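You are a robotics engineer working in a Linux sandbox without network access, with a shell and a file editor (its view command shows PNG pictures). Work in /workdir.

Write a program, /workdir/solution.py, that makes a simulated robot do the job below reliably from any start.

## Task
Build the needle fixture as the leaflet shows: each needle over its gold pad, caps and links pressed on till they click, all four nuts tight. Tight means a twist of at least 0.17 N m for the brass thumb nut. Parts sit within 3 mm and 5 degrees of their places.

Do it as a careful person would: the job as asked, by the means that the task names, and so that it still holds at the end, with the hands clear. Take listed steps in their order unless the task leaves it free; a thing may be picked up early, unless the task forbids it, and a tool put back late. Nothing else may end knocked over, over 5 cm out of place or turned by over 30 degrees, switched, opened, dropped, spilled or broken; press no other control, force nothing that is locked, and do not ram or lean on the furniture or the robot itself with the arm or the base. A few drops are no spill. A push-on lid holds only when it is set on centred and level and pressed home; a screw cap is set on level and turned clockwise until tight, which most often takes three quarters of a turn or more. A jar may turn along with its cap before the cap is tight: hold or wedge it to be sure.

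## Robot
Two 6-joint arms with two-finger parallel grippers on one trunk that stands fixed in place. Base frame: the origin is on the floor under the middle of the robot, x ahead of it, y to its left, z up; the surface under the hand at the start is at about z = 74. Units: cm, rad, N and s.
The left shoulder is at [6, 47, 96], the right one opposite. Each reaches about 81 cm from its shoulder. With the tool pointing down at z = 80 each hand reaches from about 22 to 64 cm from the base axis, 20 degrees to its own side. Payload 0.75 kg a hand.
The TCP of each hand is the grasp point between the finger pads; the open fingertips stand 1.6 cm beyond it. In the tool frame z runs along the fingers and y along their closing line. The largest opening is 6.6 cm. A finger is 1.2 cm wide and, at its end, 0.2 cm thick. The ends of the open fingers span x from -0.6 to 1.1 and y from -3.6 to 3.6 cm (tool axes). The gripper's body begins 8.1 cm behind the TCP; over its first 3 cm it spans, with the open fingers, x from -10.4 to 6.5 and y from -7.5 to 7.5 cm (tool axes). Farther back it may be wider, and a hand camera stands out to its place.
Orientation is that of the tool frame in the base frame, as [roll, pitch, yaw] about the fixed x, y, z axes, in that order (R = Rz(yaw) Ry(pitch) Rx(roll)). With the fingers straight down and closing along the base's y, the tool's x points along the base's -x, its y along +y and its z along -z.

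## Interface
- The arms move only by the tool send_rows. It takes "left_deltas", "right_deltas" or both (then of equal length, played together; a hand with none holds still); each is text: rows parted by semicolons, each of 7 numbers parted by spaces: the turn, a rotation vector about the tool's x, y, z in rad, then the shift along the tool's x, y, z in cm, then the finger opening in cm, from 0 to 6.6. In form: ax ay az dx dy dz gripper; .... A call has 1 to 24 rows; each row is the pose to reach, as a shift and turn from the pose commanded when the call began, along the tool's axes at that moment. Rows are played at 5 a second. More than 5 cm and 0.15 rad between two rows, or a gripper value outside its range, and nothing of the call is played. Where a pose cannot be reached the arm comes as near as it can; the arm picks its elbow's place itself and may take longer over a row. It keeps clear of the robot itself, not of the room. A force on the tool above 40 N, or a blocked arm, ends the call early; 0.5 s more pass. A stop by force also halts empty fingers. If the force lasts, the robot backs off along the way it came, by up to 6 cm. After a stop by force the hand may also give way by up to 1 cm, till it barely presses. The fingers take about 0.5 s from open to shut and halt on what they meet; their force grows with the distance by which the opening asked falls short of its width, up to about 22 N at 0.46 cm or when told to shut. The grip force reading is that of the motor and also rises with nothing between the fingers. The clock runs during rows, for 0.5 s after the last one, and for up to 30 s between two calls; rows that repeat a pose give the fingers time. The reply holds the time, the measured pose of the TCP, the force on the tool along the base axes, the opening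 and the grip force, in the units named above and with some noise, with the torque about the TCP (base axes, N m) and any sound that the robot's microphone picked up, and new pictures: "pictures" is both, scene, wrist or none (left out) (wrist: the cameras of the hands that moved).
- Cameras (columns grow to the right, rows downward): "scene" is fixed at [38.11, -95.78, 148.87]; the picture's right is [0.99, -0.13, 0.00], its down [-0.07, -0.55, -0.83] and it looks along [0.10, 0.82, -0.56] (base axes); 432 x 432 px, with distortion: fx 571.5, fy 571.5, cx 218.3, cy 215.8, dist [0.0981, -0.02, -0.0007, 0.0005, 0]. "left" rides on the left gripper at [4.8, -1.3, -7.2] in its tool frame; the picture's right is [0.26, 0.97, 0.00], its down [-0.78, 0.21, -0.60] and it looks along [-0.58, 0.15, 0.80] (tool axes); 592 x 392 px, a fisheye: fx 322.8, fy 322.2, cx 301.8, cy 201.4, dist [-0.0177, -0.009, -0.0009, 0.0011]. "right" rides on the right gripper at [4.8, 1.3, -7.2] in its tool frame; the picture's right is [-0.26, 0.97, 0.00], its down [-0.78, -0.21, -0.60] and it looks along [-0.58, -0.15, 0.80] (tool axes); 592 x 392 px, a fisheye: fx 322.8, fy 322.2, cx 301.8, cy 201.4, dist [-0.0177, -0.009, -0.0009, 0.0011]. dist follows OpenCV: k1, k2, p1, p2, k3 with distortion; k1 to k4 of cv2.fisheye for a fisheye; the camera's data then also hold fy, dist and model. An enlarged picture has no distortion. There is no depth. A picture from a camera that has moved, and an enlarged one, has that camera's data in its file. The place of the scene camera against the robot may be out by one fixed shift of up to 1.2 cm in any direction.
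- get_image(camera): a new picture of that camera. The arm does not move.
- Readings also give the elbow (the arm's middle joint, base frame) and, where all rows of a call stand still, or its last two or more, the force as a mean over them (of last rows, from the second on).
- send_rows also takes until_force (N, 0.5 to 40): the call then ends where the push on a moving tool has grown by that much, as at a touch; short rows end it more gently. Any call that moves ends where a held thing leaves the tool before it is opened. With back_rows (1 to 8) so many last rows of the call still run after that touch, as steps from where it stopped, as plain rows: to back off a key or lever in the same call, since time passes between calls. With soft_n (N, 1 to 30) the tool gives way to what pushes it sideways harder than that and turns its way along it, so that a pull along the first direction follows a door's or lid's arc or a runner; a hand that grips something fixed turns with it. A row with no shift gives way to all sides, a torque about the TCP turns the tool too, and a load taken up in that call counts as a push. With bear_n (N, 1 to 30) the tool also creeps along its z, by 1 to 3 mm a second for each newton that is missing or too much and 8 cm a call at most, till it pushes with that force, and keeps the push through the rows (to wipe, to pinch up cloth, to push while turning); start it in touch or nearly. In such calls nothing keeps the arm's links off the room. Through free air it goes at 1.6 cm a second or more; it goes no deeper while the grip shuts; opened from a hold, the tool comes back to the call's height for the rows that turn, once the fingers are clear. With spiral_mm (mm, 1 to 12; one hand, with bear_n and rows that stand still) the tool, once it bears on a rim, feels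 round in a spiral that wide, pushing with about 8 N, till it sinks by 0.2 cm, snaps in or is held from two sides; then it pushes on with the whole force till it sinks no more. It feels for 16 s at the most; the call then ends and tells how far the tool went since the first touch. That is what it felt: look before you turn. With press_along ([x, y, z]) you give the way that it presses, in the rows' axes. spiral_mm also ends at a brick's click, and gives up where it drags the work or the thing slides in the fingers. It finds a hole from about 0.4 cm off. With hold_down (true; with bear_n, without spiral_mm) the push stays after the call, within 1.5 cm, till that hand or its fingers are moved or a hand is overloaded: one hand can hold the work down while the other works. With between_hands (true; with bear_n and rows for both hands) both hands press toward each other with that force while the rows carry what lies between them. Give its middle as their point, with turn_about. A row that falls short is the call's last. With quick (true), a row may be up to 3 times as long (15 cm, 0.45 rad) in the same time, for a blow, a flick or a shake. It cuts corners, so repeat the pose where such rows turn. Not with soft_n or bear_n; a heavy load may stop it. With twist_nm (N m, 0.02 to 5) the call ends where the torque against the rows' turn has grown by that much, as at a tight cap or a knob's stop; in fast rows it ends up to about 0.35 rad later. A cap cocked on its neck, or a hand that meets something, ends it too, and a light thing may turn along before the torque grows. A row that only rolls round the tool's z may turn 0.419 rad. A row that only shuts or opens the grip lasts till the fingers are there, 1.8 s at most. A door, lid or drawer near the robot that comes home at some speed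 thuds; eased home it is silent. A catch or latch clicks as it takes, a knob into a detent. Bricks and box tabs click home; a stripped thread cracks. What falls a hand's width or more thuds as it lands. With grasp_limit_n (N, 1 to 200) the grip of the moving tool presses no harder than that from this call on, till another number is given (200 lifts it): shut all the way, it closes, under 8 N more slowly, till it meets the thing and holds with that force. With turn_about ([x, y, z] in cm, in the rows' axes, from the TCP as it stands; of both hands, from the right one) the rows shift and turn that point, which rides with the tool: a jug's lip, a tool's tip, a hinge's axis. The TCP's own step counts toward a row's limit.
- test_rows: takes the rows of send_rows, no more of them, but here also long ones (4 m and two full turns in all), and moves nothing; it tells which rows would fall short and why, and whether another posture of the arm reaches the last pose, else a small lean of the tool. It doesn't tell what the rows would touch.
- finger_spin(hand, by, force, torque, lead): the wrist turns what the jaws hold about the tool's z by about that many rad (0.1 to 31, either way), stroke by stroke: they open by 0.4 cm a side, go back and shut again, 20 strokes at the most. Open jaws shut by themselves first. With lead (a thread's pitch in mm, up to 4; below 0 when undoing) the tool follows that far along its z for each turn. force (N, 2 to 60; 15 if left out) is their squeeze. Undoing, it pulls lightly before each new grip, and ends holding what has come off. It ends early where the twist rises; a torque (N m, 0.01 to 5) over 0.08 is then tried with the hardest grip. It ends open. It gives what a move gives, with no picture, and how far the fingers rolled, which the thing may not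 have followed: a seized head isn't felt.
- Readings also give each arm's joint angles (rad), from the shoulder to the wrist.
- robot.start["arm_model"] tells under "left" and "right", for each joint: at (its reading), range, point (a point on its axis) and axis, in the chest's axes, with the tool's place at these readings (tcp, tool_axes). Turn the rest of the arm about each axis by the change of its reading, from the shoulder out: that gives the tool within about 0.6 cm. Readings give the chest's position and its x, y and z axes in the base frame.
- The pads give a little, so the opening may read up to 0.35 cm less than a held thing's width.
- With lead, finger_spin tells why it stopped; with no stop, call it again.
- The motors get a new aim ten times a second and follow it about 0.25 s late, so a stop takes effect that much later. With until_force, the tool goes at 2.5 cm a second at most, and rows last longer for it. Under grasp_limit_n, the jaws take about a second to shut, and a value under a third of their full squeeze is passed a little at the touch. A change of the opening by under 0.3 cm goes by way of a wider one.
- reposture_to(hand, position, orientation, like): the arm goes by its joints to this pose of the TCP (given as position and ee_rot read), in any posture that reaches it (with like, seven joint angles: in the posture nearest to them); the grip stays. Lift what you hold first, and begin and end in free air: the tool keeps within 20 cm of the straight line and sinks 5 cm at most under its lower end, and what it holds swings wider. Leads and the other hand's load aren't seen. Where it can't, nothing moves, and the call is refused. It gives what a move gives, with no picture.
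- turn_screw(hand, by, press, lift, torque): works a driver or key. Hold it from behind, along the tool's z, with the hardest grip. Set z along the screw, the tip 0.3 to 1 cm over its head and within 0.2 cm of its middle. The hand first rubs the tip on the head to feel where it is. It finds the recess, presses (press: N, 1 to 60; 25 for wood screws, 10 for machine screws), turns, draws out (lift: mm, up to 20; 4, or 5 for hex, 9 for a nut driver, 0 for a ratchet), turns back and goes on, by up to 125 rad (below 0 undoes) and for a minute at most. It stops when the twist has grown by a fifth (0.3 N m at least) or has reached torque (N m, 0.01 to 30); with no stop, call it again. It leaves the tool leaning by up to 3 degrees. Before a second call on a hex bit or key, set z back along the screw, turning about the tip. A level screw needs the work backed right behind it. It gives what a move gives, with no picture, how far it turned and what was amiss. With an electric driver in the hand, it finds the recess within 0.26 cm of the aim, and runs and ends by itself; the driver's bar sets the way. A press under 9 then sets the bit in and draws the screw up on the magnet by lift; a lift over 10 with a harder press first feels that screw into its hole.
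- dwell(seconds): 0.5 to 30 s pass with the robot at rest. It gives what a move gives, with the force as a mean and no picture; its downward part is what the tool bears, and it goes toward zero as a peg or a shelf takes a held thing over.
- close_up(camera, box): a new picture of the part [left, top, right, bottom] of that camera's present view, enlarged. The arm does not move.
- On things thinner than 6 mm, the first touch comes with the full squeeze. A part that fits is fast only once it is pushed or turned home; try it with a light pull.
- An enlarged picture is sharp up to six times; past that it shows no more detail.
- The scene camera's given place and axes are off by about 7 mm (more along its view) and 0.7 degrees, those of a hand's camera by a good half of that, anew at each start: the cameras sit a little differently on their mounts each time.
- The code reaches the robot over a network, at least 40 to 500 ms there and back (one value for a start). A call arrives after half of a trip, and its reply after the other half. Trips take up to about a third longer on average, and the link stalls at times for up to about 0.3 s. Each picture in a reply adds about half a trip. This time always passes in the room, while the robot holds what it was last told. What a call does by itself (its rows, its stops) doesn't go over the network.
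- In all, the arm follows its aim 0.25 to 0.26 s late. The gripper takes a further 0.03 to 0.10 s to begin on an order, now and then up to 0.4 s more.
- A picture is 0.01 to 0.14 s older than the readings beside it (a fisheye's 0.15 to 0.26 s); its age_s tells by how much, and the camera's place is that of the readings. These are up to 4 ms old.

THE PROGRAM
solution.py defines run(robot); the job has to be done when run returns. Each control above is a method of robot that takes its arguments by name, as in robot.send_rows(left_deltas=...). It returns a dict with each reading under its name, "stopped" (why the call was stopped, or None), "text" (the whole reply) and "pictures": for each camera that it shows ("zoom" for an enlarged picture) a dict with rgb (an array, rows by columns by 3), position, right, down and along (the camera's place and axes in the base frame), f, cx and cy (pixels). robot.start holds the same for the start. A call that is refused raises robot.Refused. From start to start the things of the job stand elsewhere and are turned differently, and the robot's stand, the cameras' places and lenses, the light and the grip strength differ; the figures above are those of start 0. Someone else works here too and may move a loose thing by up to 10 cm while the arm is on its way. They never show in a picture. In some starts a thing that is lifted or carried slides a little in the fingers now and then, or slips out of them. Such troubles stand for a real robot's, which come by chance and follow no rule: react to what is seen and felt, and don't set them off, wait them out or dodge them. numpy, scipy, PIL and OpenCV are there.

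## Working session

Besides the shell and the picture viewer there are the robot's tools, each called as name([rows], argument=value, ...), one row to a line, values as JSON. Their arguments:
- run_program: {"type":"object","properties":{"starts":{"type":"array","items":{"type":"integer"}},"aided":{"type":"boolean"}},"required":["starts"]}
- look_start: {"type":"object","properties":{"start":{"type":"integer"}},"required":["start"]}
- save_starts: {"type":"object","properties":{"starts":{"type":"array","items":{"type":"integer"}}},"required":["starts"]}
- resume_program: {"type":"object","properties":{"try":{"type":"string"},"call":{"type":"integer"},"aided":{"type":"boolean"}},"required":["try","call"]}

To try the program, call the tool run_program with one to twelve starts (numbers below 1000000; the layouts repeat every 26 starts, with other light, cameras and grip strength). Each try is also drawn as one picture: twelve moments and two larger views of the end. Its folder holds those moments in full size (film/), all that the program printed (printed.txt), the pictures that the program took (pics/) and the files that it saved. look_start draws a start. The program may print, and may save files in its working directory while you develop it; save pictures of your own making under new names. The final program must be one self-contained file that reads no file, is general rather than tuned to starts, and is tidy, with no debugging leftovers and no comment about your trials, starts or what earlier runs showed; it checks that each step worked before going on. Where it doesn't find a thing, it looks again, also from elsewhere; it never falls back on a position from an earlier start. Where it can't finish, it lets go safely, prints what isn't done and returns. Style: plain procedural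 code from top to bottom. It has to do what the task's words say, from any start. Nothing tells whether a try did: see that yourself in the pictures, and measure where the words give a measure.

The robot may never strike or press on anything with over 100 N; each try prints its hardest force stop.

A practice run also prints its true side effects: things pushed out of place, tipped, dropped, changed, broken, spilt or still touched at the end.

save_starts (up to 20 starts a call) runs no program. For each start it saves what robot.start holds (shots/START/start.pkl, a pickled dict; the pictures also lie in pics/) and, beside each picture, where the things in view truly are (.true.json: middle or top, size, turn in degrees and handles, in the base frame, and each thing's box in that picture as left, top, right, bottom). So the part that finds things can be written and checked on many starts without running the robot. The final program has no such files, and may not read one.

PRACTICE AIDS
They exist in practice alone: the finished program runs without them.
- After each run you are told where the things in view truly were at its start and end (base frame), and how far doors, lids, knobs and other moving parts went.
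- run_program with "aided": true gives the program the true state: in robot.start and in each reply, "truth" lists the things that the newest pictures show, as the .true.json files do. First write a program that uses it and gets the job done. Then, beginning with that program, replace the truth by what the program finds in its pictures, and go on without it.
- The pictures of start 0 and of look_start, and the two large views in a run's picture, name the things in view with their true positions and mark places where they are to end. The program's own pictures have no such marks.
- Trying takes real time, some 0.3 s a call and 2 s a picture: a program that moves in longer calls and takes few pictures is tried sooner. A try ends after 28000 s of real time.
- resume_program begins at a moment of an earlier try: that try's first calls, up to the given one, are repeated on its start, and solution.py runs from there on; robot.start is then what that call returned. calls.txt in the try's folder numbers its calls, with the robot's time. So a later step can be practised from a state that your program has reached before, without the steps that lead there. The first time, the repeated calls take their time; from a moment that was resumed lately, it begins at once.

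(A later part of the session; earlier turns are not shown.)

```bash
cd /workdir; cat src/57_stock.py src/60_plan.py
```

```text
# ---------------------------------------------------------------- the loose parts

def place_of(part):
    return apply(part["pose"], middle_of(SHAPES[part["kind"]]))


def box_round(centre, radius):
    return np.asarray(centre) + radius * np.r_[np.eye(3), -np.eye(3)]


def look_at(robot, arm, part, extra):
    return look(robot, arm, box_round(place_of(part), radius_of(SHAPES[part["kind"]]) + extra))


def over_plate(plate, points, extra=0.0):
    return (np.abs(apply(inv(plate), points)[..., :2]) < PLATE_HALF + extra).all(axis=-1)


def others_than(bench, part):
    return [other for other in bench["parts"] if other is not part]


def lacking(bench, kind):
    return sum(part["kind"] == kind for part in bench["parts"] + bench["fitted"]) < SHAPES[kind]["count"]


def taken(bench, kind, pose):
    """Whether a known part fills the room of one at pose."""
    core = apply(pose, core_of(SHAPES[kind]))
    known = on_base(bench, bench["plate"])[1:] + shapes_of(bench["parts"])
    return any((cKDTree(apply(T, body_of(shape))).query(core)[0] < 0.4).mean() > 0.4 for shape, T in known)


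def views_of(views, centre, radius):
    """The views that show most of a ball, the nearest to straight above it first."""
    def fault(view):
        way = view["frame"][:3, 3] - centre
        return 3 * (1 - shown(view, project(view, box_round(centre, radius))).mean()) - way[2] / np.linalg.norm(way)
    return [view for view in sorted(views, key=fault) if fault(view) < 0.2]


def hemmed_in(bench, kind, pose):
    """The doubt about a part with no bare table round it; only the needle arms have a rack to lie on."""
    if "arm" in kind:
        return 0.0
    around = circle(0, 0, 0, radius_of(SHAPES[kind]) + 1.0)[:, :3] + apply(pose, middle_of(SHAPES[kind]))
    return 0.6 * max(0.0, 0.45 - (bench["free"][cells_of(around)] | over_plate(bench["plate"], around)).mean())


def examine(bench, views, kind, guess, rolls):
    """A part fitted to the views near guess, with its merit."""
    if "arm" in kind:
        pose = make_out_arm(views, kind, guess, rolls)
        return {"kind": kind, "pose": pose, "merit": merit_of(views, kind, pose) - 0.08 * (len(views) == 1)}
    depth = 0.8 if over_plate(bench["plate"], apply(guess, middle_of(SHAPES[kind]))) else 0.05
    groups = [views] if depth > 0.5 else [[view] for view in views]
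    poses = [make_out(group, kind, [guess], 0.3, depth, depth / 10) for group in groups]
    merits = [merit_of(group, kind, pose) for group, pose in zip(groups, poses)]
    pose = poses[np.argmax(merits)]
    return {"kind": kind, "pose": pose, "merit": 0.7 * max(merits) + 0.3 * min(merits) - hemmed_in(bench, kind, pose)}


def inspect(robot, bench, part):
    """The part as two close views show it."""
    arm, views = call_on(robot, bench, nearest_arm(bench, place_of(part))), []
    for lean, roll in ((0.0, 0.3), (0.35, -0.35), (0.2, 0.0)):
        if len(views) < 2 and view_from(robot, arm, place_of(part), 23, 0.3, lean, 0.0, roll):
            views.append(look_at(robot, arm, part, 2.0))
    return examine(bench, views, part["kind"], part["pose"], 4) if views else part


def candidates(bench, views, kind, rest, anywhere):
    """The best places for a part that rests so, each fitted to its view and to one more."""
    shape, finds, tried = SHAPES[kind], [], []
    spots = [(score - hemmed_in(bench, kind, pose), pose, view) for view in views
             for score, pose in spot(view, shape, rest, view["target"], 11)]
    for score, pose, view in sorted(spots, key=lambda item: -item[0]):
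        centre = apply(pose, middle_of(shape))
        if score < 0.4 or len(tried) >= shape["count"] + 4 or sum(f["merit"] > SURE + 0.1 for f in finds) >= shape["count"]:
            break
        if (all(np.linalg.norm((centre - other)[:2]) > 0.3 * radius_of(shape) + 0.7 for other in tried)
                and (anywhere or not over_plate(bench["plate"], centre, -1.0)) and not taken(bench, kind, pose)):
            tried.append(centre)
            second = views_of([other for other in views if other is not view], centre, 0.8 * radius_of(shape))[:1]
            finds.append(examine(bench, [view] + second, kind, pose, 1 if lean_of(pose) < 1 else 2))
    return finds


def take_stock(robot, bench, views, kind, anywhere):
    """Adds the parts of a kind that the views show, trying the likeliest rest first and looking closer when in doubt."""
    finds, looks = [], 0
    for rest in SHAPES[kind]["rests"] + [None]:
        if rest and lacking(bench, kind):
            finds = sorted(finds + candidates(bench, views, kind, rest, anywhere), key=lambda find: -find["merit"])
        while finds and finds[0]["merit"] > (LIKELY if rest else 0.38) and lacking(bench, kind) and looks < 6:
            find = finds.pop(0)
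            before = find  #D
            if not taken(bench, kind, find["pose"]) and (find["merit"] < SURE or "arm" in kind):
                find, looks = inspect(robot, bench, find), looks + 1
                note("inspect %s %.2f -> %.2f" % (kind, before["merit"], find["merit"]), place_of(find).round(1), "lean %.0f" % np.degrees(lean_of(find["pose"])))  #D
            if find["merit"] > LIKELY + 0.05 and not taken(bench, kind, find["pose"]):
                bench["parts"].append(find)


def survey(robot, bench, targets, kinds, turn=0.0, anywhere=False):
    """Looks down on each target, maps the table there and looks for what is lacking of these kinds."""
    TAG[0] = "survey"  #D
    views = []
    for target in targets:
        arm = call_on(robot, bench, nearest_arm(bench, target))
        view = look_down(robot, arm, target, turn)
        if view is not None:
            note_table(bench, view, arm["table"])
            views.append(view)
    TAG[0] = "inspect"  #D
    for kind in kinds:
        take_stock(robot, bench, views, kind, anywhere)
    note_clutter(bench)


def search(robot, bench, kind):
    """Looks for a lacking part where it was last seen, then round that place, then all over the table."""
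    everywhere = apply(bench["first plate"], np.c_[SURVEY, np.zeros(len(SURVEY))])
    rounds = [(everywhere, 0.4), (everywhere + [4, -5, 0], -0.4)]
    if kind in bench["last seen"]:
        last = bench["last seen"][kind]
        rounds = [(last + [[0, -4, 0], [0, 4, 0]], 0.0), (last + [[8, 8, 0], [8, -8, 0], [-8, -8, 0], [-8, 8, 0]], 0.5)] + rounds
    known = len(bench["parts"])
    for targets, turn in rounds:
        if len(bench["parts"]) == known:
            note("search", kind, len(targets))  #D
            survey(robot, bench, targets, [kind], turn, True)
    return len(bench["parts"]) > known


def lose(bench, part):
    """Strikes off a part that isn't where it was thought to be."""
    bench["parts"] = others_than(bench, part)
    bench["last seen"][part["kind"]] = place_of(part)


def lying_on(bench, part):
    """A part that lies on this one, or None."""
    mine = heights(shapes_of([part]))
    for other in others_than(bench, part):
        if "arm" in other["kind"] and place_of(other)[2] > place_of(part)[2]:
            if ((heights(shapes_of([other])) > 0) & (mine > 0)).sum() > 3:
                return other
    return None


# ---------------------------------------------------------------- choosing grips and places

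@cache
def grips_for(kind):
    """All the ways to hold a kind of part, in its axes; swivel is an axis about which the pads leave it free."""
    grips = []
    for touch, (across, past), (wide, high), turns, most, rolls, cost in GRIPS[kind.split()[-1]]:
        leans = np.arange(-int(most / 0.15), int(most / 0.15) + 1) * 0.15
        for turn, lean, roll, spare in product(turns, leans, rolls, (1.6, 0.8)):
            T = frame(touch, rot([roll, 0, 0])) @ hand_frame((0, 0, 0), turn, lean) @ frame((across, 0, past))
            width, askew = wide * abs(np.cos(roll)) + high * abs(np.sin(roll)), abs(np.sin(2 * roll))
            extra = 0.8 * (spare < 1) + 1.5 * askew + 5 * (abs(lean) > 0.46 and cost < 5)
            swivel = (askew > 0.1, 0, "arm" in kind and not high)
            grips.append((T, touch, swivel, width, min(OPEN, width + spare), cost + extra))
    return np.array(grips, dtype=[("frame", float, (4, 4)), ("touch", float, 3), ("swivel", float, 3),
                                  ("width", float), ("opening", float), ("cost", float)])


def fingertip_corners(tips, width):
    corners = np.array([[x, side, 0, 1.0] for x in (-0.5, 0.5) for side in (-1, 1)]) * np.ones((len(tips), 1, 1))
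    corners[..., 1] *= width[:, None] / 2 + 0.18
    return (corners @ tips.transpose(0, 2, 1))[..., :3]


def off_table(tips, width):
    """The fingertips' frames raised to clear the table, and by how much."""
    lift = np.maximum(0, TABLE + 0.12 - fingertip_corners(tips, width)[..., 2].min(axis=1))
    tips = tips.copy()
    tips[:, 2, 3] += lift
    return tips, lift


@cache
def hand_points():
    """Points on the hand, and how each moves along y with the width held and with the opening."""
    low, high = np.array(FINGER_HULLS[0]).reshape(2, 4, 3)
    high = high[[0, 2, 1, 3]]
    finger = np.concatenate([low + t * (high - low) for t in (0, 0.15, 0.3, 0.5, 0.75, 1)])
    outer = np.tile([0, 0, 0.5, 0.5], 6)
    still = np.zeros(len(HAND_BODY))
    return (np.r_[finger, finger * [1, -1, 1], HAND_BODY], np.r_[0.5 - outer, outer - 0.5, still], np.r_[outer, -outer, still])


def hand_costs(arm, tips, grips, layers):
    """How awkward each of some fingertip frames is: leaning, near the joints' stops or near things; inf if it won't do."""
    shape = tips.shape[:-2]
    tips, grips = tips.reshape(-1, 4, 4), np.broadcast_to(grips, shape).ravel()
    costs = np.full(len(tips), np.inf)
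    rows = np.nonzero(tips[:, 2, 2] < -0.6)[0]
    margin = margin_of(arm, rough_joints(arm, tips[rows]))
    rows, margin = rows[margin > 0.03], margin[margin > 0.03]
    points, by_width, by_opening = hand_points()
    for first in range(0, len(rows), 2000):
        some, slack = rows[first:first + 2000], margin[first:first + 2000]
        local = np.tile(points, (len(some), 1, 1))
        local[..., 1] += grips["width"][some, None] * by_width + grips["opening"][some, None] * by_opening
        world = local @ tips[some, :3, :3].transpose(0, 2, 1) + tips[some, None, :3, 3]
        depth = (layers[cells_of(world)] - (world[..., 2:] - TABLE)).clip(0)
        near = depth.max(axis=1).clip(0, 0.5)[:, 1:3] @ [4, 1.2] + 3 * np.tanh(depth[..., 3].sum(axis=1) / 12)
        cost = near + 5 * (1 + tips[some, 2, 2]) + 6 * np.maximum(0, 0.2 - slack)
        costs[some] = np.where(depth[..., 0].max(axis=1) > 0.1, np.inf, cost)
    return costs.reshape(shape)


def clutter_near(bench, point):
    """The clutter's heights; what a part at point lies on or beside can't be high."""
    near = np.linalg.norm(map_points(0)[..., :2] - point[:2], axis=2) < 3.5
    return np.where(near, bench["clutter"].clip(0, 2.0), bench["clutter"])


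def room_for(bench, part):
    things = on_base(bench, bench["plate"]) + shapes_of(others_than(bench, part))
    return obstacles(things, clutter_near(bench, place_of(part)))


def pick_costs(arm, part, layers):
    """The cost of taking a part with each of its grips."""
    grips = grips_for(part["kind"])
    tips, lift = off_table(part["pose"] @ grips["frame"], grips["width"])
    costs = hand_costs(arm, tips, grips, layers) + grips["cost"] + np.where(lift < 0.45, 3 * lift, np.inf)
    for tip in part.get("failed", []):
        costs += 4 * np.exp(-(np.abs(tips - tip)[:, :3] ** 2).sum(axis=(1, 2)))
    return costs


def turns_of(kind):
    period = SHAPES[kind]["period"] or np.pi / 12
    return np.array([frame(R=rot_z(turn)) for turn in np.arange(0, 2 * np.pi - 1e-3, period)])


def site_costs(bench, arm, step, grips, plate):
    """The cost of fitting a part, held with each of the grips, at each of the turns at which it fits."""
    kind, goal, _ = step
    tips = (plate @ flat_frame(*goal) @ turns_of(kind))[:, None] @ grips["frame"]
    costs = hand_costs(arm, tips, grips, obstacles(on_base(bench, plate), bench["clutter"])) + 8 * (1 + tips[..., 2, 2])
    roll = -arm["sign"] * rough_joints(arm, tips)[..., 5]
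    return costs + (3 * np.maximum(0, roll + 0.3) if kind == "nut" else 0.1 * np.abs(roll))


def fitting_costs(bench, arm, step, plate):
    """The same for all the grips of a part, at the best turn."""
    grips = grips_for(step[0])
    costs = np.full(len(grips), np.inf)
    costs[grips["cost"] < 5] = site_costs(bench, arm, step, grips[grips["cost"] < 5], plate).min(axis=0)
    return costs


def direct_way(bench, part, step):
    """The cost, the arm and the grip with which a part is best taken and fitted in one go."""
    layers, ways = room_for(bench, part), []
    for arm in bench["arms"]:
        costs = pick_costs(arm, part, layers) + fitting_costs(bench, arm, step, bench["plate"])
        ways.append((costs.min(), arm, grips_for(part["kind"])[costs.argmin()]))
    return min(ways, key=lambda way: way[0])


def free_places(bench, arm, part, rest):
    """Random poses in which a part could be set down, and how cramped each is."""
    shape = SHAPES[part["kind"]]
    used = heights(on_base(bench, bench["plate"]) + shapes_of(others_than(bench, part))) > 0
    room = cv2.distanceTransform((bench["free"] & ~used & ~bench["reserved"]).astype(np.uint8), cv2.DIST_L2, 5) * CELL
    reach = np.linalg.norm(map_points(0)[..., :2] - arm["points"][1, :2], axis=2)
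    spots = map_points(0)[(room > 1.0) & (reach < 70) & (map_points(0)[..., 0] < bench["first plate"][0, 3] + 9)]
    if not len(spots):
        return np.zeros((0, 4, 4)), np.zeros(0)
    poses = np.tile(np.eye(4), (8000, 1, 1))
    poses[:, :3, 3] = RANDOM.choice(spots, len(poses))
    poses[:, :3, :3] = Rotation.from_rotvec(RANDOM.uniform(-np.pi, np.pi, (len(poses), 1)) * [0, 0, 1]).as_matrix()
    poses = poses @ resting(shape, rest)
    body = body_of(shape, 1.2)
    gaps = room[cells_of(body @ poses[:, :3, :3].transpose(0, 2, 1) + poses[:, None, :3, 3])].min(axis=1)
    chosen = np.nonzero(gaps > 0.7)[0][:700]
    return poses[chosen], 1.5 * np.maximum(0, 2.0 - gaps[chosen])


def fewer(costs, count):
    """The indices of some of the cheapest of the finite costs, chosen with a little chance."""
    order = np.argsort(costs + RANDOM.uniform(0, 2.5, len(costs)))[:count]
    return order[np.isfinite(costs[order])]


def onward_costs(bench, step, poses, layers, upright):
    """The cost of going on from each pose: of fitting the part from there, or else of standing it up."""
    grips = grips_for(step[0])
    site = apply(bench["planned plate"], step[1][:3])
    worker = nearest_arm(bench, site)
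    costs = 25 + 0.5 * np.abs(np.linalg.norm(poses[:, :2, 3] - worker["points"][1, :2], axis=1) - 45)
    for arm in bench["arms"]:
        after = fitting_costs(bench, arm, step, bench["planned plate"]) if upright else np.where(
            grips["frame"][:, 2, 2] < -0.65, 8.0, np.inf)
        down = np.min(poses[:1, 2, :3] @ grips["frame"][:, :3, 2].T, axis=0) < -0.6
        some = fewer(np.where(down, after + grips["cost"], np.inf), 50)
        if len(some):
            tips, lift = off_table((poses[:, None] @ grips["frame"][some]).reshape(-1, 4, 4), np.tile(grips["width"][some], len(poses)))
            then = hand_costs(arm, tips.reshape(len(poses), -1, 4, 4), grips[some], layers) + (after + grips["cost"])[some]
            costs = np.minimum(costs, (then + np.where(lift < 0.45, 3 * lift, np.inf).reshape(then.shape)).min(axis=1))
    return costs


def best_put(bench, arm, part, grips, costs):
    """The cost, the grip and the pose with which a part is best set down on its way to the base."""
    step = next(step for step in STEPS[len(bench["fitted"]):] if step[0] == part["kind"])
    layers = obstacles(on_base(bench, bench["plate"]) + shapes_of(others_than(bench, part)), bench["clutter"])
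    upright = SHAPES[part["kind"]]["rests"][0]
    rests = [(upright, 0)] + [((roll, upright[1], 0), 1.0) for roll in (-0.3, 0.3) if "arm" in part["kind"]]
    rests += [((roll, 0, 0), 40.0) for roll in (-QUARTER, QUARTER)]
    best = (np.inf, None, None)
    for rest, extra in rests:
        down = resting(SHAPES[part["kind"]], rest)[2, :3] @ grips["frame"][:, :3, 2].T < -0.6
        some = fewer(np.where(down, costs, np.inf), 20)
        if not len(some) or costs[some].min() + extra > best[0] - 3:
            continue
        poses, cramped = free_places(bench, arm, part, rest)
        totals = hand_costs(arm, poses[:, None] @ grips["frame"][some], grips[some], layers) + costs[some] + cramped[:, None]
        able = np.isfinite(totals).any(axis=1)
        if able.any():
            poses, totals = poses[able], totals[able]
            far = np.linalg.norm(poses[:, :2, 3] - place_of(part)[:2], axis=1)
            totals += (onward_costs(bench, step, poses, layers, extra < 20) + extra + 0.02 * far)[:, None]
            i, j = np.unravel_index(totals.argmin(), totals.shape)
            best = min(best, (totals[i, j], grips[some[j]], poses[i]), key=lambda way: way[0])
    return best


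def relay_way(bench, part):
    """The cost, the arm and the grip with which a part is best taken to a better place."""
    layers, ways = room_for(bench, part), []
    for arm in bench["arms"]:
        cost, grip, _ = best_put(bench, arm, part, grips_for(part["kind"]), pick_costs(arm, part, layers))
        ways.append((cost, arm, grip))
    return min(ways, key=lambda way: way[0])
```

```bash
cd /workdir; cat src/70_carry.py src/75_fit.py
```

```text
# ---------------------------------------------------------------- taking and setting down

def backed(tip, distance):
    return tip @ frame((0, 0, -distance))


def miss_of(arm, tip):
    return (tip - true_tip(arm))[:3, 3]


def set_grip(robot, arm, opening):
    """Opens or shuts the fingers gently, with the arm at rest."""
    for _ in range(3):
        near = max(opening, arm["width"] - 2.4, 0.0)
        grips = np.linspace(arm["width"], near, int(abs(near - arm["width"]) / 0.6) + 2)[1:].tolist() + [opening]
        if not send(robot, arm, np.zeros((len(grips), 6)), np.clip(grips, 0, OPEN)):
            return
    raise RuntimeError("the fingers were stopped")


def vantage(arm, tip, back, shift):
    """A place behind tip from which the camera sees what lies there."""
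    places = [tip @ frame((share * shift, 0, -back)) for share in (1, 0.5, 0)]
    return next((place for place in places if margin_of(arm, joints_for(arm, place)) > -0.05), places[-1])


def holding(arm):
    return arm["held"] is not None and arm["width"] > max(0.15, arm["held"]["grip"]["width"] - 0.7)


def held_part(arm):
    return dict(arm["held"], pose=true_tip(arm) @ arm["held"]["pose"])


def between_pads(grip, pose):
    """The pose nearest to this one that a part can have between the shut fingers."""
    nominal = inv(grip["frame"])[:3, :3]
    axes = np.array([[0, 1, 0], nominal @ grip["swivel"]])
    pitch, swivel = axes * (rot_vector(pose[:3, :3] @ nominal.T) @ np.linalg.pinv(axes))[:, None]
    touch = np.clip(apply(pose, grip["touch"]), [-9, -0.12, -9], [9, 0.12, 9])
    return frame(touch, rot(pitch) @ rot(swivel) @ nominal) @ frame(-grip["touch"])


def close_on(robot, arm, tip, grip):
    """Comes down along the fingers to tip and shuts them; backs off and tells if that went wrong."""
    glide(robot, arm, backed(tip, 1.8), grip=grip["opening"])
    glide(robot, arm, shifted(tip, miss_of(arm, backed(tip, 1.8)) * [0.5, 0.5, 0]), 0.5)
    note("  at grip", (miss_of(arm, tip) @ tip[:3, :3]).round(2))  #D
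    if miss_of(arm, tip) @ tip[:3, 2] < 0.45:
        set_grip(robot, arm, 0.0)
        note("  shut %.2f of %.2f" % (arm["width"], grip["width"]))  #D
        if max(0.15, grip["width"] - 0.55) < arm["width"] < grip["width"] + 0.35:
            return True
        set_grip(robot, arm, grip["opening"])
    glide(robot, arm, backed(true_tip(arm), 4.0))
    return False


def let_go(robot, arm, opening):
    arm["held"] = None
    set_grip(robot, arm, opening)
    glide(robot, arm, backed(true_tip(arm), 3.0), 1.0)


def take(robot, bench, arm, part, grip):
    """Looks at a part from over it, grips it and lifts it."""
    kind, shape, planned = part["kind"], SHAPES[part["kind"]], part["pose"] @ grip["frame"]
    TAG[0] = "take " + kind  #D
    note("take", kind, arm["side"], place_of(part).round(1), "lean %.0f" % np.degrees(np.pi - lean_of(planned)), "w %.2f cost %.1f" % (grip["width"], grip["cost"]))  #D
    call_on(robot, bench, arm)
    behind = apply(inv(grip["frame"]), body_of(shape))[:, 0].max()
    move_over(robot, arm, vantage(arm, planned, 8.0, max(0.0, behind - 2.5)), OPEN)
    view = dict(look_at(robot, arm, part, 1.8), least=0.6)
    loose = "arm" in kind or over_plate(bench["plate"], place_of(part))
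    guesses = [shifted(part["pose"], [x, y, 0]) for x, y in ((0, 0), (0.7, 0), (-0.7, 0), (0, 0.7), (0, -0.7))]
    pose = make_out([view], kind, guesses, 0.3, *((0.1, 0.02) if loose else ()))
    merit = merit_of([view], kind, pose)
    LOG[view["n"]]["fit"] = (kind, pose)  #D
    note("  seen #%d %.2f" % (view["n"], merit), (place_of(dict(part, pose=pose)) - place_of(part)).round(2), np.degrees(rot_vector(pose[:3, :3] @ part["pose"][:3, :3].T)).round(1))  #D
    if merit < LIKELY - 0.04:
        lose(bench, part)
        raise RuntimeError("the %s isn't where it was" % kind)
    part["pose"] = pose
    tip = off_table((pose @ grip["frame"])[None], np.array([grip["width"]]))[0][0]
    glide(robot, arm, backed(tip, 6.0))
    if not close_on(robot, arm, tip, grip):
        part["failed"] = part.get("failed", []) + [tip]
        if len(part["failed"]) % 2 == 0:
            lose(bench, part)
        raise RuntimeError("the fingers didn't get hold of the %s" % kind)
    held = between_pads(grip, inv(true_tip(arm)) @ pose)
    held[1, 3] -= apply(held, grip["touch"])[1]
    arm["held"] = {"kind": kind, "pose": held, "grip": grip}
    bench["parts"] = others_than(bench, part)
    glide(robot, arm, raised(true_tip(arm), 2.5), 1.0)
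    if not holding(arm):
        raise RuntimeError("the %s slipped out" % kind)


def check_held(arm, view):
    """Measures where the held part sits in the fingers, and whether it has slid; gives the share of its edges that show."""
    if not holding(arm):
        raise RuntimeError("the %s slipped out" % arm["held"]["kind"])
    shape, before, grip = SHAPES[arm["held"]["kind"]], arm["held"]["pose"], arm["held"]["grip"]
    own = dict(seen_from(view, inv(arm["tip"])), least=0.25)
    cuts = cuts_around([own], shape, before, 1.0, np.clip(110 / radius_of(shape), 20, 45))
    axes = np.array([[0, 1, 0], before[:3, :3] @ grip["swivel"]])
    motions = np.r_[np.eye(6)[:3], np.c_[np.cross(axes, before[:3, :3] @ (middle_of(shape) - grip["touch"])), axes]]
    fits = []
    for slide, spread, doubt in SLIDES:
        search = np.array(spread)[:, None] * motions
        rough = hunt(cuts, shape, shifted(before, [0, 0, slide]), search)
        pose = between_pads(grip, fit(cuts, shape, rough, rough, 2 * search))
        fits.append((rate(cuts, shape, pose)[0] - doubt, pose))
    share, pose = max(fits, key=lambda item: item[0])
    LOG[view["n"]]["fit"] = (arm["held"]["kind"], view["frame"] @ arm["tip"] @ pose)  #D
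    note("  in hand #%d" % view["n"], np.array([f[0] for f in fits]).round(2), "w %.2f" % arm["width"], np.r_[(apply(pose, grip["touch"]) - apply(inv(grip["frame"]), grip["touch"])).round(2), np.degrees(rot_vector(pose[:3, :3] @ grip["frame"][:3, :3])).round(1)])  #D
    if share > 0.35:
        arm["held"]["pose"] = pose
    return share


def set_down(robot, bench, arm):
    """Sets what the arm holds on a free place of the table."""
    kind, grip = arm["held"]["kind"], arm["held"]["grip"]
    TAG[0] = "put " + kind  #D
    cost, _, pose = best_put(bench, arm, held_part(arm), np.array([grip]), np.zeros(1))
    if pose is None:
        raise RuntimeError("no room to set the %s down" % kind)
    note("put", kind, pose[:3, 3].round(1), "lean %.0f cost %.1f" % (np.degrees(lean_of(pose)), cost))  #D
    move_over(robot, arm, raised(pose @ inv(arm["held"]["pose"]), 3.0))
    check_held(arm, look_at(robot, arm, held_part(arm), 1.0))
    tip = pose @ inv(arm["held"]["pose"])
    glide(robot, arm, raised(tip, -0.05), 0.5)
    note("  down", miss_of(arm, tip).round(2))  #D
    if miss_of(arm, tip)[2] < -0.8:
        bench["reserved"] = bench["reserved"] | (heights(shapes_of([held_part(arm)])) > 0)
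        raise RuntimeError("something lies where the %s was to go" % kind)
    part = {"kind": kind, "pose": shifted(pose, -miss_of(arm, tip) * [1, 1, 0])}
    bench["parts"].append(part)
    let_go(robot, arm, grip["opening"])
    if abs(grip["frame"][2, 1]) > 0.1 and "arm" in kind:
        part.update(inspect(robot, bench, part))
        note("  lies %.2f lean %.0f" % (part["merit"], np.degrees(lean_of(part["pose"]))))  #D


def free_hands(robot, bench):
    """Sets down what a hand still holds, or notes where it was lost."""
    for arm in bench["arms"]:
        if arm["held"] and not holding(arm):
            set_grip(robot, arm, 0.0)
        if holding(arm):
            set_down(robot, bench, arm)
        elif arm["held"]:
            lose(bench, held_part(arm))
            arm["held"] = None


def relay(robot, bench, part):
    """Takes a part to a place from which it is easier to go on."""
    part = lying_on(bench, part) or part
    cost, arm, grip = relay_way(bench, part)
    note("relay cost %.1f" % cost)  #D
    if grip is None:
        lose(bench, part)
        raise RuntimeError("no way to move the %s" % part["kind"])
    take(robot, bench, arm, part, grip)
    set_down(robot, bench, arm)


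# ---------------------------------------------------------------- fitting a part

def sight_base(robot, bench, arm, around):
    """A view of the base round a point, and the base's frame as that view shows it."""
    inward = (bench["plate"][:3, 3] - around) * [0.25, 0.25, 0]
    for radius, rough in ((6.0, False), (11.0, False), (11.0, True)):
        if not rough:
            view = look(robot, arm, np.r_[box_round(around, radius - 1.0), box_round(around + inward, radius)])
        sight = sight_plate(view, bench["plate"], rough)
        if sight is not None:
            seen = view["frame"] @ inv(sight["frame"])
            note("  dots #%d %d" % (view["n"], sight["count"]), (apply(seen @ inv(bench["plate"]), around) - around).round(2), np.degrees(rot_vector(seen[:3, :3] @ bench["plate"][:3, :3].T)).round(1))  #D
            if lean_of(seen) < 0.06:
                bench["plate"] = bench["planned plate"] = flat_frame(seen[0, 3], seen[1, 3], PLATE_TOP, yaw_of(seen))
                return view, seen
    bench["base lost"] = True
    raise RuntimeError("the base isn't where it was")


def aim_at(robot, bench, arm, goal):
    """Sees the base and the held part in one picture; gives the fingertips' frame with the part at its goal."""
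    view, seen = sight_base(robot, bench, arm, place_of(held_part(arm)))
    if check_held(arm, view) < 0.35:
        raise RuntimeError("the %s sits askew in the fingers" % arm["held"]["kind"])
    return seen @ goal @ inv(arm["held"]["pose"])


def settle(robot, arm, tip, offset):
    """Comes down on tip in stages, each making up for the miss of the last; gives the offset that it takes."""
    for _ in range(2):
        glide(robot, arm, raised(shifted(tip, offset), 1.0))
        for height in (0.5, 0.0):
            glide(robot, arm, raised(shifted(tip, offset), height), 0.5)
            miss = miss_of(arm, tip) * [1, 1, 0]
            note("    settle", miss_of(arm, raised(tip, height)).round(2))  #D
            offset = np.clip(offset + 0.5 * miss, -0.4, 0.4)
        if np.linalg.norm(miss) < 0.1:
            break
    return offset


def wiggle(robot, arm, tip, size, turn):
    """Feels round tip in a spiral, pressing lightly."""
    path = []
    for t in np.linspace(0, 1, 21)[1:]:
        shift = size * np.sqrt(t) * np.array([np.cos(15 * t), np.sin(15 * t), 0]) * (t < 1)
        path.append(joints_for(arm, frame(tip[:3, 3] + shift, rot_z(turn * np.sin(3 * np.pi * t)) @ tip[:3, :3]), arm["q"]))
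    follow(robot, arm, path)


def sink_to(robot, arm, tip, offset, height, feel):
    """Lowers the held part to a height over its goal, feeling round if asked; tells whether it got there."""
    glide(robot, arm, raised(shifted(tip, offset), height), 0.4)
    note("    sink to %.2f" % height, (-miss_of(arm, tip)).round(2), st(arm))  #D
    if -miss_of(arm, tip)[2] > height + 0.3 and feel:
        wiggle(robot, arm, raised(shifted(tip, offset), height), 0.3, 0.035 * (SHAPES[arm["held"]["kind"]]["period"] > 0))
        note("    wiggled", (-miss_of(arm, tip)).round(2), st(arm))  #D
    return -miss_of(arm, tip)[2] < height + 0.3


def press(robot, arm, tip):
    """Presses straight down toward tip, harder and harder, till a click is heard."""
    for force in (8, 14, 19, 23, 27, 31):
        if not arm["clicked"]:
            q = joints_for(arm, shifted(tip, miss_of(arm, tip) * [0, 0, -1]), arm["q"])
            J = forward(arm, q)[1]
            way = np.sign(np.linalg.solve(J, [0, 0, -1, 0, 0, 0])) * [0, 1, 1, 0, 0, 0]
            play(robot, arm, [lead(arm, q, way) - J[2] * force / STIFFNESS] * 3)
            note("    press", force, (-miss_of(arm, tip)).round(2), st(arm))  #D
    play(robot, arm, [lead(arm, arm["q"], 0)] * 2)


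def push_home(robot, arm, step, tip, offset, feel):
    """Takes the held part from over its place down into it; tells whether it went in."""
    kind, _, entry = step
    if kind == "nut":
        return sink_to(robot, arm, tip, offset, 0.45, False) or -miss_of(arm, tip)[2] < 0.9
    if kind == "board":
        sink_to(robot, arm, tip, offset, -0.2, False)
        wiggle(robot, arm, raised(shifted(tip, offset), -0.3), 0.45, 0.03)
        note("    wiggled", (-miss_of(arm, tip)).round(2), st(arm))  #D
        return -miss_of(arm, tip)[2] < 0.2
    if not sink_to(robot, arm, tip, offset, entry - 0.6, feel):
        return False
    if kind in SNAPS:
        press(robot, arm, shifted(tip, miss_of(arm, tip) * [-0.5, -0.5, 0]))
        return True
    offset = (offset - miss_of(arm, tip) * [1, 1, 0]) / 2
    if "arm" in kind and not sink_to(robot, arm, tip, offset, 0.3, True):
        return False
    return sink_to(robot, arm, tip, offset, -0.05, True)


def insert(robot, bench, arm, step):
    """Puts the held part in its place, and leaves the fingers on it."""
    kind, goal, entry = step
    TAG[0] = "fit " + kind  #D
    costs = site_costs(bench, arm, step, np.array([arm["held"]["grip"]]), bench["plate"])[:, 0]
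    if not np.isfinite(costs.min()):
        raise RuntimeError("the %s can't be fitted as it is held" % kind)
    goal = flat_frame(*goal) @ turns_of(kind)[costs.argmin()]
    move_over(robot, arm, lifted(bench["plate"] @ goal @ inv(arm["held"]["pose"])))
    tip, offset, pushes = aim_at(robot, bench, arm, goal), np.zeros(3), 0
    arm["clicked"] = False
    for attempt in range(6):
        offset = settle(robot, arm, raised(tip, entry + 0.45), offset)
        tip = aim_at(robot, bench, arm, goal)
        note("  off", (-miss_of(arm, tip)).round(2))  #D
        if np.linalg.norm(miss_of(arm, tip)[:2]) < 0.12 + 0.03 * attempt:
            if push_home(robot, arm, step, tip, offset, pushes > 0):
                return tip
            pushes += 1
            glide(robot, arm, raised(true_tip(arm), entry + 1.0 + miss_of(arm, tip)[2]), 1.0)
    raise RuntimeError("the %s won't go in" % kind)


def roll_to(robot, arm, angle, grip, stride=0.41, **options):
    """Sets the grip, then rolls the wrist alone; gives the reason if that stopped early."""
    by = angle + arm["sign"] * arm["q"][5]
    count = int(abs(by) / stride) + 1
    steps = [np.r_[0, 0, 0, 0, 0, by * min(1, i / count)] for i in range(count + 2)]
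    return send(robot, arm, steps, [grip] * len(steps), **options)


def grip_nut(robot, arm, point):
    """Brings the wrist's axis over a stud, the fingertips level with point, and shuts the fingers."""
    wrist = inv(step_frame(arm["errors"][6:12]) @ arm["mount"] @ arm["tip"])
    tip = hand_frame(point, yaw_of(true_tip(arm)) + np.pi) @ frame(wrist[:3, 2] * wrist[2, 3] / wrist[2, 2] - wrist[:3, 3])
    note("    regrip", (-miss_of(arm, tip)).round(2))  #D
    if np.linalg.norm(miss_of(arm, tip) * [1, 1, 0.7]) > 0.2:
        glide(robot, arm, tip, 0.5)
        note("        ->", (-miss_of(arm, tip)).round(2))  #D
    play(robot, arm, [lead(arm, joints_for(arm, tip, arm["q"]), 0)] * 3, 0.0)
    return arm["width"] > 1.7


def screw_down(robot, arm, point):
    """Turns the nut in the fingers down stroke by stroke, the last one slowly; tells whether it came tight."""
    slow = False
    for _ in range(18):
        stopped = roll_to(robot, arm, 2.75, 0.0, *([0.1] if slow else []), twist_nm=NUT_TWIST if slow else 0.1)
        note("    stroke slow %d q5 %.2f z %.2f" % (slow, arm["q"][5], true_tip(arm)[2, 3] - point[2]), st(arm))  #D
        met = "torque" in (stopped or "")
        if slow and met:
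            return True
        slow = met
        roll_to(robot, arm, 0.65 if slow else -2.75, 3.3)
        if not grip_nut(robot, arm, point):
            return False
    return False


def in_place(robot, bench, arm, step):
    """Looks from above whether a part sits where it belongs; one that is seen beside its place is loose again."""
    kind, goal, _ = step
    TAG[0] = "check " + kind  #D
    part = {"kind": kind, "pose": bench["plate"] @ flat_frame(*goal), "merit": 0.0}
    allowed = np.array([0.2, 0.14, 0.04]) + 0.03 * bench["refits"] if kind == "board" else np.array([0.25, 0.25, 0.06])
    for lean, roll in ((0.0, 0.0), (0.25, 0.3)):
        view_from(robot, arm, place_of(part), 19, 0.3, lean, 0.0, roll)
        view, seen = sight_base(robot, bench, arm, place_of(part))
        view["least"] = 0.5
        pose = make_out([view], kind, [seen @ flat_frame(*goal)], 0.15, 0.2 * (not bench["placed"]["fast"]))
        off, merit = frame_step(inv(seen @ flat_frame(*goal)) @ pose), merit_of([view], kind, pose)
        LOG[view["n"]]["fit"] = (kind, pose)  #D
        note("  check #%d %.2f" % (view["n"], merit), off[:3].round(2), np.degrees(off[3:]).round(1), truth_of(robot, kind))  #D
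        if merit > 0.4 and (np.abs(off[[0, 1, 5]]) < allowed).all():
            return True
        if merit > part["merit"]:
            part.update(pose=pose, merit=merit)
    if part["merit"] > LIKELY:
        bench["parts"].append(part)
    return False


def press_on_top(robot, bench, arm, step):
    """Presses on a part that stands in its place with the shut fingertips; tells whether it clicked."""
    kind, goal, _ = step
    top = apply(bench["plate"] @ flat_frame(*goal), [0, 0, body_of(SHAPES[kind])[:, 2].max()])
    tip = frame(top, bench["placed"]["tip"][:3, :3])
    move_over(robot, arm, raised(tip, 2.5), 0.0)
    settle(robot, arm, raised(tip, 0.9), np.zeros(3))
    press(robot, arm, tip)
    glide(robot, arm, raised(true_tip(arm), 3.0))
    return arm["clicked"]


def tighten_again(robot, bench, arm, step):
    """Takes hold of a nut that stands on its stud and screws it down; tells whether it came tight."""
    stud = apply(bench["plate"] @ flat_frame(*step[1]), [0, 0, 0.5])
    move_over(robot, arm, raised(frame(stud, bench["placed"]["tip"][:3, :3]), 3.0), 3.6)
    try:
        return grip_nut(robot, arm, stud) and screw_down(robot, arm, stud)
    finally:
        let_go(robot, arm, 3.3)


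def secure(robot, bench):
    """Checks the part last put in, and presses or screws it home if it isn't yet."""
    step = kind, goal, _ = STEPS[len(bench["fitted"])]
    placed = bench["placed"]
    arm = call_on(robot, bench, placed["arm"])
    if kind in SNAPS and arm["clicked"]:
        placed["fast"] = True
    elif not in_place(robot, bench, arm, step) or placed["tries"] == 3:
        bench.update(placed=None, refits=bench["refits"] + 1)
        raise RuntimeError("the %s isn't in place" % kind)
    if placed["fast"]:
        bench["fitted"].append({"kind": kind, "goal": flat_frame(*goal)})
        bench.update(placed=None, refits=0)
        note("FITTED", kind)  #D
    else:
        placed["tries"] += 1
        placed["fast"] = (tighten_again if kind == "nut" else press_on_top)(robot, bench, arm, step)


def fit_next(robot, bench):
    """Takes the leaflet's next part and fits it, or brings it to where that can be done."""
    step = kind, _, _ = STEPS[len(bench["fitted"])]
    parts = [part for part in bench["parts"] if part["kind"] == kind]
    if not parts:
        if not search(robot, bench, kind):
            raise LookupError("no %s is to be found" % kind)
        return
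    cost, arm, grip, part = min([direct_way(bench, part, step) + (part,) for part in parts], key=lambda way: way[0])
    note("direct %s %.1f" % (kind, cost))  #D
    if cost > 11 or lying_on(bench, part):
        relay(robot, bench, part)
        return
    take(robot, bench, arm, part, grip)
    tip = insert(robot, bench, arm, step)
    stud = apply(tip @ arm["held"]["pose"], [0, 0, 0.5])
    bench["last seen"][kind], arm["held"] = stud, None
    bench["placed"] = {"arm": arm, "tip": tip, "fast": kind not in SNAPS + ("nut",), "tries": 0}
    try:
        if kind == "nut":
            bench["placed"]["fast"] = screw_down(robot, arm, stud)
    finally:
        let_go(robot, arm, min(grip["opening"], grip["width"] + 1.2))
```

```bash
cd /workdir; cat src/80_drag.py src/90_run.py; cat dev/hook.py; cat dev/build.sh dev/ed.py dev/n.sh
```

```text
# ---------------------------------------------------------------- bringing the base into reach

def upright_reach(arm, toward):
    """How far from its shoulder the arm can turn a nut."""
    heading, radii = heading_to(arm, toward), np.arange(45, 65, 0.1)
    tips = np.tile(hand_frame((0, 0, PLATE_TOP + 4.3), heading), (len(radii), 1, 1))
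    tips[:, :2, 3] = arm["points"][1, :2] + radii[:, None] * [np.cos(heading), np.sin(heading)]
    return radii[margin_of(arm, rough_joints(arm, tips)) > 0.06].max()


def out_of_reach(bench, plate):
    """By how much the worst of the base's places lies beyond the better arm's reach."""
    places = apply(plate, [(*at, 0) for at in STUDS + PINS + SOCKETS])[:, :2]
    return np.min([np.linalg.norm(places - arm["points"][1, :2], axis=1) - arm["reach"] for arm in bench["arms"]], axis=0).max()


def fits_from_afar(bench):
    """Whether the next part is one of the two wide ones, and a leaning hand can lay it on the base as that stands."""
    step = STEPS[len(bench["fitted"])]
    return step[0] in ("nest", "board") and any(fitting_costs(bench, arm, step, bench["plate"]).min() < 7 for arm in bench["arms"])


def dragged(plate, handle, shift):
    """The base's frame once a point of it is drawn on by a small shift; the rest trails behind."""
    at = apply(plate, handle)
    lever = (at - plate[:3, 3]) / np.linalg.norm(handle)
    return frame(at + shift, rot_z(np.cross(lever, shift)[2] / 18)) @ frame(-at) @ plate


def swept_by(plates):
    swept = np.zeros(MAP_SIZE, np.uint8)
    for plate in plates:
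        cv2.fillConvexPoly(swept, np.transpose(cells_of(plate_corners(plate))[::-1]).astype(np.int32), 1)
    return swept > 0


def handle_costs(bench, arm, handle, plates, layers):
    grips = grips_for("socket")
    tips = np.array([flat_frame(*apply(plate, handle)) @ grips["frame"] for plate in (plates[0], plates[-1])])
    costs = hand_costs(arm, tips[0], grips, layers) + grips["cost"]
    return np.where(margin_of(arm, rough_joints(arm, tips[1])) > 0.1, costs, np.inf)


def plan_drag(bench):
    """The best straight pull on a corner socket: its cost, the arm, the socket and the base's frames on the way."""
    room = cv2.distanceTransform(bench["free"].astype(np.uint8), cv2.DIST_L2, 5) * CELL
    footprints = [heights(shapes_of([part])) > 0 for part in bench["parts"]]
    layers = obstacles(on_base(bench, bench["plate"]), bench["clutter"])
    ways = [(np.inf, None, None, None)]
    for arm, angle in product(bench["arms"], np.radians(np.arange(-10, 100, 4))):
        handle, plates = np.array([*SOCKETS[0 if arm["sign"] > 0 else -1], 0]), [bench["plate"]]
        while len(plates) < 36 and out_of_reach(bench, plates[-1]) > -0.7:
            plates.append(dragged(plates[-1], handle, np.array([-np.cos(angle), arm["sign"] * np.sin(angle), 0])))
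        if len(plates) < 36:
            fresh = swept_by(plates) & ~swept_by(plates[:1])
            near = widened(fresh, 1.0) > 0
            cost = (0.15 * len(plates) + sum((near & footprint).any() for footprint in footprints)
                    + 4 * max(0.0, 1.5 - room[fresh].min()) + 2 * CELL ** 2 * (room[fresh] == 0).sum())
            ways.append((cost + handle_costs(bench, arm, handle, plates, layers).min(), arm, handle, plates))
    return min(ways, key=lambda way: way[0])


def find_base(robot, bench, arm, guess):
    """Finds the base anew, near guess first."""
    TAG[0] = "base"  #D
    call_on(robot, bench, arm)
    if not any(locate_base(robot, bench, arm, guess + shift) for shift in ([0, 0, 0], [0, -15, 0], [0, 15, 0])):
        raise LookupError("the base is not to be found")
    bench.update({"planned plate": bench["plate"], "base lost": False})


def bring_base(robot, bench):
    """Clears one part out of the base's way or, once the way is clear, draws the base into reach."""
    cost, arm, handle, plates = plan_drag(bench)
    if arm is None:
        raise LookupError("the base can't be brought into reach")
    bench["planned plate"], bench["reserved"] = plates[-1], widened(swept_by(plates), 1.0) > 0
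    in_way = [part for part in bench["parts"] if (bench["reserved"] & (heights(shapes_of([part])) > 0)).any()]
    note("drag plan %.1f" % cost, arm["side"], len(plates), plates[-1][:2, 3].round(1), "%.0f" % np.degrees(yaw_of(plates[-1])), [part["kind"] for part in in_way])  #D
    if in_way:
        relay(robot, bench, max(in_way, key=lambda part: radius_of(SHAPES[part["kind"]])))
        return
    TAG[0] = "drag"  #D
    costs = handle_costs(bench, arm, handle, plates, obstacles(on_base(bench, plates[0]) + shapes_of(bench["parts"]), bench["clutter"]))
    grip, start = grips_for("socket")[costs.argmin()], apply(plates[0], handle)
    call_on(robot, bench, arm)
    move_over(robot, arm, vantage(arm, flat_frame(*start) @ grip["frame"], 8.0, 0.0), OPEN)
    _, seen = sight_base(robot, bench, arm, apply(plates[0], handle * [0.6, 0.7, 0]))
    if np.linalg.norm(apply(seen, handle) - start) > 1.5:
        return
    if not close_on(robot, arm, flat_frame(*apply(seen, handle)) @ grip["frame"], grip):
        raise RuntimeError("the fingers didn't get hold of the base")
    gripped, pull = true_tip(arm), apply(plates[-1], handle) - start
    bench["base lost"] = True
    try:
        for lag in (0.0, 1.0):
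            glide(robot, arm, shifted(gripped, pull + lag * miss_of(arm, shifted(gripped, pull)) * [1, 1, 0]), 0.7)
            note("  dragged", miss_of(arm, shifted(gripped, pull)).round(2), st(arm))  #D
        glide(robot, arm, true_tip(arm))
    finally:
        bench["plate"] = shifted(plates[-1], -miss_of(arm, shifted(gripped, pull)) * [1, 1, 0])
        bench["reserved"] = np.zeros(MAP_SIZE, bool)
        let_go(robot, arm, grip["opening"])
    find_base(robot, bench, arm, bench["plate"][:3, 3])
    calibrate(robot, bench, arm, True, 3)
    note("base at", bench["plate"][:2, 3].round(1), "%.0f" % np.degrees(yaw_of(bench["plate"])), "out %.1f" % out_of_reach(bench, bench["plate"]))  #D


# ---------------------------------------------------------------- the job

def get_ready(robot, bench):
    """Measures the fingers and the arms, finds the base and takes stock of the parts."""
    arms = bench["arms"]
    measured = [measure_fingers(arm, start_view(robot, arm)) for arm in arms]
    plate = find_plate([start_view(robot, arm) for arm in arms])
    for arm in arms:
        take_command(robot, arm, joints_for(arm, home_of(arm)))
    ahead = np.array([50.0, 0.0, PLATE_TOP]) if plate is None else plate[:3, 3]
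    for arm, done in zip(arms, measured):
        for turn in (0.0, 0.4, -0.4):
            if not done and view_from(robot, call_on(robot, bench, arm), ahead + [-8, 16 * arm["sign"], 0], 22, 0.4, 0, turn):
                done = measure_fingers(arm, look(robot, arm))
                note("fingers again", done)  #D
    find_base(robot, bench, arms[0], ahead)
    for arm in arms:
        views = calibrate(robot, bench, call_on(robot, bench, arm), arm is arms[0], 7)
        note("calibrated", arm["side"], len(views), bench["plate"][:2, 3].round(1))  #D
        if len(views) < 3:
            raise LookupError("the %s camera doesn't make out the base" % arm["side"])
        arm["table"] = table_colour(views, bench["plate"])
    bench["first plate"] = bench["plate"].copy()
    survey(robot, bench, apply(bench["plate"], np.c_[SURVEY, np.zeros(len(SURVEY))]), SHAPES)
    note("stock", *["%s:%.2f" % (part["kind"].replace(" ", "_"), part["merit"]) for part in bench["parts"]])  #D
    for kind in SHAPES:
        if lacking(bench, kind):
            search(robot, bench, kind)
    snapshot(bench)  #D


def build(robot, bench):
    """Goes through the leaflet, trying again after each mishap as long as there is progress."""
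    idle = 0
    while len(bench["fitted"]) < len(STEPS) and idle < (20 if len(bench["fitted"]) > 2 else 40):
        done = len(bench["fitted"])
        checkpoint(bench)  #D
        try:
            free_hands(robot, bench)
            if bench["base lost"]:
                find_base(robot, bench, nearest_arm(bench, bench["plate"][:3, 3]), bench["plate"][:3, 3])
            elif bench["placed"]:
                secure(robot, bench)
            elif out_of_reach(bench, bench["plate"]) > (0.6 if done > 2 else 0.0) and not fits_from_afar(bench):
                bring_base(robot, bench)
            else:
                fit_next(robot, bench)
        except (RuntimeError, robot.Refused) as trouble:
            print("Trying again:", trouble)
            note("TROUBLE", trouble)  #D
        idle = 0 if len(bench["fitted"]) > done else idle + 1


def stand_clear(robot, bench):
    """Lets go of whatever is held and takes both hands away."""
    for _ in range(3):
        try:
            free_hands(robot, bench)
            send_home(robot, bench["arms"])
            return
        except (RuntimeError, robot.Refused) as trouble:
            print("Trying again:", trouble)


def run(robot):
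    cv2.setNumThreads(1)
    bench = {
        "arms": [new_arm(robot, side) for side in ("right", "left")],
        "parts": [], "fitted": [], "last seen": {}, "placed": None, "refits": 0,
        "free": np.zeros(MAP_SIZE, bool), "reserved": np.zeros(MAP_SIZE, bool),
        "solid": np.ones((len(LEVELS), MAP_SIZE[0] // 2, MAP_SIZE[1] // 2), bool),
    }
    BENCH.append(bench)  #D
    for arm in bench["arms"]:
        take_reply(arm, robot.start)
    try:
        get_ready(robot, bench)
        build(robot, bench)
    except (LookupError, RuntimeError, robot.Refused) as trouble:
        print("Stopped:", trouble)
        note("STOPPED", traceback.format_exc())  #D
    stand_clear(robot, bench)
    left = [kind for kind, _, _ in STEPS[len(bench["fitted"]):]]
    print("Not fitted: " + ", ".join(left) if left else "The fixture is built.")


import resource, pickle, time, traceback, copy
np.set_printoptions(precision=2, suppress=True, linewidth=250)
LOG = []
TAG = [""]
TIMES = {}
NOTES = []
BENCH = []
SPY = []
SNAP = {}
T0 = time.time()
class Spy:
    def __init__(self, robot):
        self._r = robot; self.start = robot.start; self.Refused = robot.Refused; self.last = robot.start; self.calls = 0
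    def __getattr__(self, name):
        f = getattr(self._r, name)
        def g(**k):
            if time.time() - T0 > LIMIT[0]: raise TimeoutError("time")
            t = time.time(); r = f(**k); self.last = r; self.calls += 1
            e = TIMES.setdefault(name, [0, 0.0]); e[0] += 1; e[1] += time.time() - t
            for l in r["text"].split("\n"):
                if l.startswith("heard"): note("   ", l)
            return r
        return g
LIMIT = [7000]
def note(*a):
    NOTES.append("%4d %4d " % (SPY[0].calls if SPY else 0, time.time() - T0) + " ".join(str(x) for x in a))
SENT = []
_send = send
def send(robot, arm, steps, grips, **o):
    aim = arm["aim"] @ step_frame(np.array(steps[-1], float)); r = _send(robot, arm, steps, grips, **o); s = arm["side"]
    SENT.append(dict(call=robot.calls, side=s, tag=TAG[0], q=arm["q"], cmd=read_joints(arm, aim, arm["q"]), tip=true_tip(arm), w=arm["width"], stopped=r,
                     F=np.r_[arm["reply"][s + "_contact_force"], arm["reply"][s + "_moment"]]))
    return r
_print = print
def print(*a):
    if not str(a[0]).startswith("Trying"): _print(*[str(x)[:200] for x in a])
_look = look
def look(robot, arm, *a, **k):
    view = _look(robot, arm, *a, **k)
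    rec = {x: y for x, y in view.items() if x not in ("smooth", "rgb", "clear")}
    rec.update(jpg=cv2.imencode(".jpg", view["rgb"][:, :, ::-1], [cv2.IMWRITE_JPEG_QUALITY, 93])[1], side=arm["side"], tag=TAG[0], n=len(LOG),
               truth=robot.last.get("truth"), call=robot.calls, held=copy.deepcopy(arm["held"]), plate=np.array(BENCH[0].get("plate", np.eye(4))))
    view["n"] = len(LOG)
    LOG.append(rec)
    return view
_look_down = look_down
def look_down(robot, arm, target, turn=0.0):
    view = _look_down(robot, arm, target, turn)
    if view is not None: LOG[-1]["target"] = target
    return view
NAME={'board nest':'nest','red test board':'board','steel pillar':'pillar','white retaining cap':'cap','brass thumb nut':'nut'}
def kind_of(n): return NAME.get(n,n.replace('needle ','').replace('supply ',''))
def truth_of(robot, kind):
    th = robot.last.get("truth") or []
    b = [t for t in th if t["name"] == "fixture base"]
    if not b: return ""
    P = inv(flat_frame(b[0]["centre"][0], b[0]["centre"][1], 75.1, np.radians(b[0]["yaw"] + 90)))
    out = [apply(P, t["centre"]).round(2) for t in th if kind_of(t["name"]) == kind]
    return "truth " + " ".join(str(c) for c in out if abs(c[0]) < 9 and abs(c[1]) < 11)
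def st(arm):
    r = arm["reply"]; s = arm["side"]
    return "w %.2f F %s Mz %.2f %s" % (arm["width"], np.array(r[s + "_contact_force"]).round(0), r[s + "_moment"][2], (r["stopped"] or "")[:60])
def plain(bench):
    return copy.deepcopy(dict(bench, arms=[{k: v for k, v in a.items() if k != "reply"} for a in bench["arms"]], placed=bench.get("placed") and dict(bench["placed"], arm=bench["placed"]["arm"]["side"])))
import zlib
def checkpoint(bench):
    if SPY: SNAP[SPY[0].calls] = zlib.compress(pickle.dumps(plain(bench)), 3)
def snapshot(bench):
    SNAP["ready"] = plain(bench)
_run = run
def run(robot):
    robot = Spy(robot); SPY.append(robot)
    try:
        _run(robot)
    except Exception:
        note("CRASH", traceback.format_exc()); print("CRASH", traceback.format_exc()[-400:])
    print("troubles", sum("TROUBLE" in n for n in NOTES), "cpu", round(time.process_time()), "wall", round(time.time() - T0), "MB", resource.getrusage(0).ru_maxrss // 1024)
    open("notes.txt", "w").write("\n".join(NOTES) + "\n")
    pickle.dump(dict(views=LOG, bench=plain(BENCH[0]), snap=SNAP, sent=SENT, truth=robot.start.get("truth")), open("log.pkl", "wb"))
#!/bin/bash
# usage: build.sh [final | dev files]
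cd /workdir
cat src/*.py dev/hook.py > dev/sol.py
if [ "$1" = final ]; then cat src/*.py | grep -v '#D$' > solution.py; else cat src/*.py dev/hook.py $(for f in "$@"; do echo dev/$f; done) > solution.py; fi
python3 -m py_compile solution.py && python3 -m pyflakes solution.py 2>/dev/null; wc -l solution.py
def sub(f, a, b, n=1):
    p='/workdir/src/'+f; s=open(p).read()
    assert s.count(a)>=1, (f,a)
    assert n!=1 or s.count(a)==1, (f,a,s.count(a))
    open(p,'w').write(s.replace(a,b))
def fn(f, name, text):
    import re
    p='/workdir/src/'+f; s=open(p).read()
    m=re.search(r'^(@cache\n)?def %s\(.*?(?=\n\n\n|\Z)' % name, s, re.S|re.M)
    assert m, name
    new=text.strip('\n')
    end=m.end()
    if not new: s=s[:m.start()].rstrip('\n')+('\n\n\n' if not s[:m.start()].rstrip('\n').split('\n')[-1].startswith('# --') else '\n\n')+s[end:].lstrip('\n')
    else: s=s[:m.start()]+new+s[end:]
    open(p,'w').write(s.rstrip('\n')+'\n')
#!/bin/bash
# n.sh run/start from to [filter-out]
awk -v a=$2 -v b=$3 '$1>=a && $1<=b' /workdir/runs/${1/\//_start}/notes.txt | grep -v -E "${4:-^$}" | sed -E 's/^ *([0-9]+) +[0-9]+/\1/; s/  +/ /g; s/\[ /[/g; s/ \]/]/g; s/stopped in row//; s/\(the readings.*//; s/; the commanded pose.*//' | cut -c1-${W:-150}
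```

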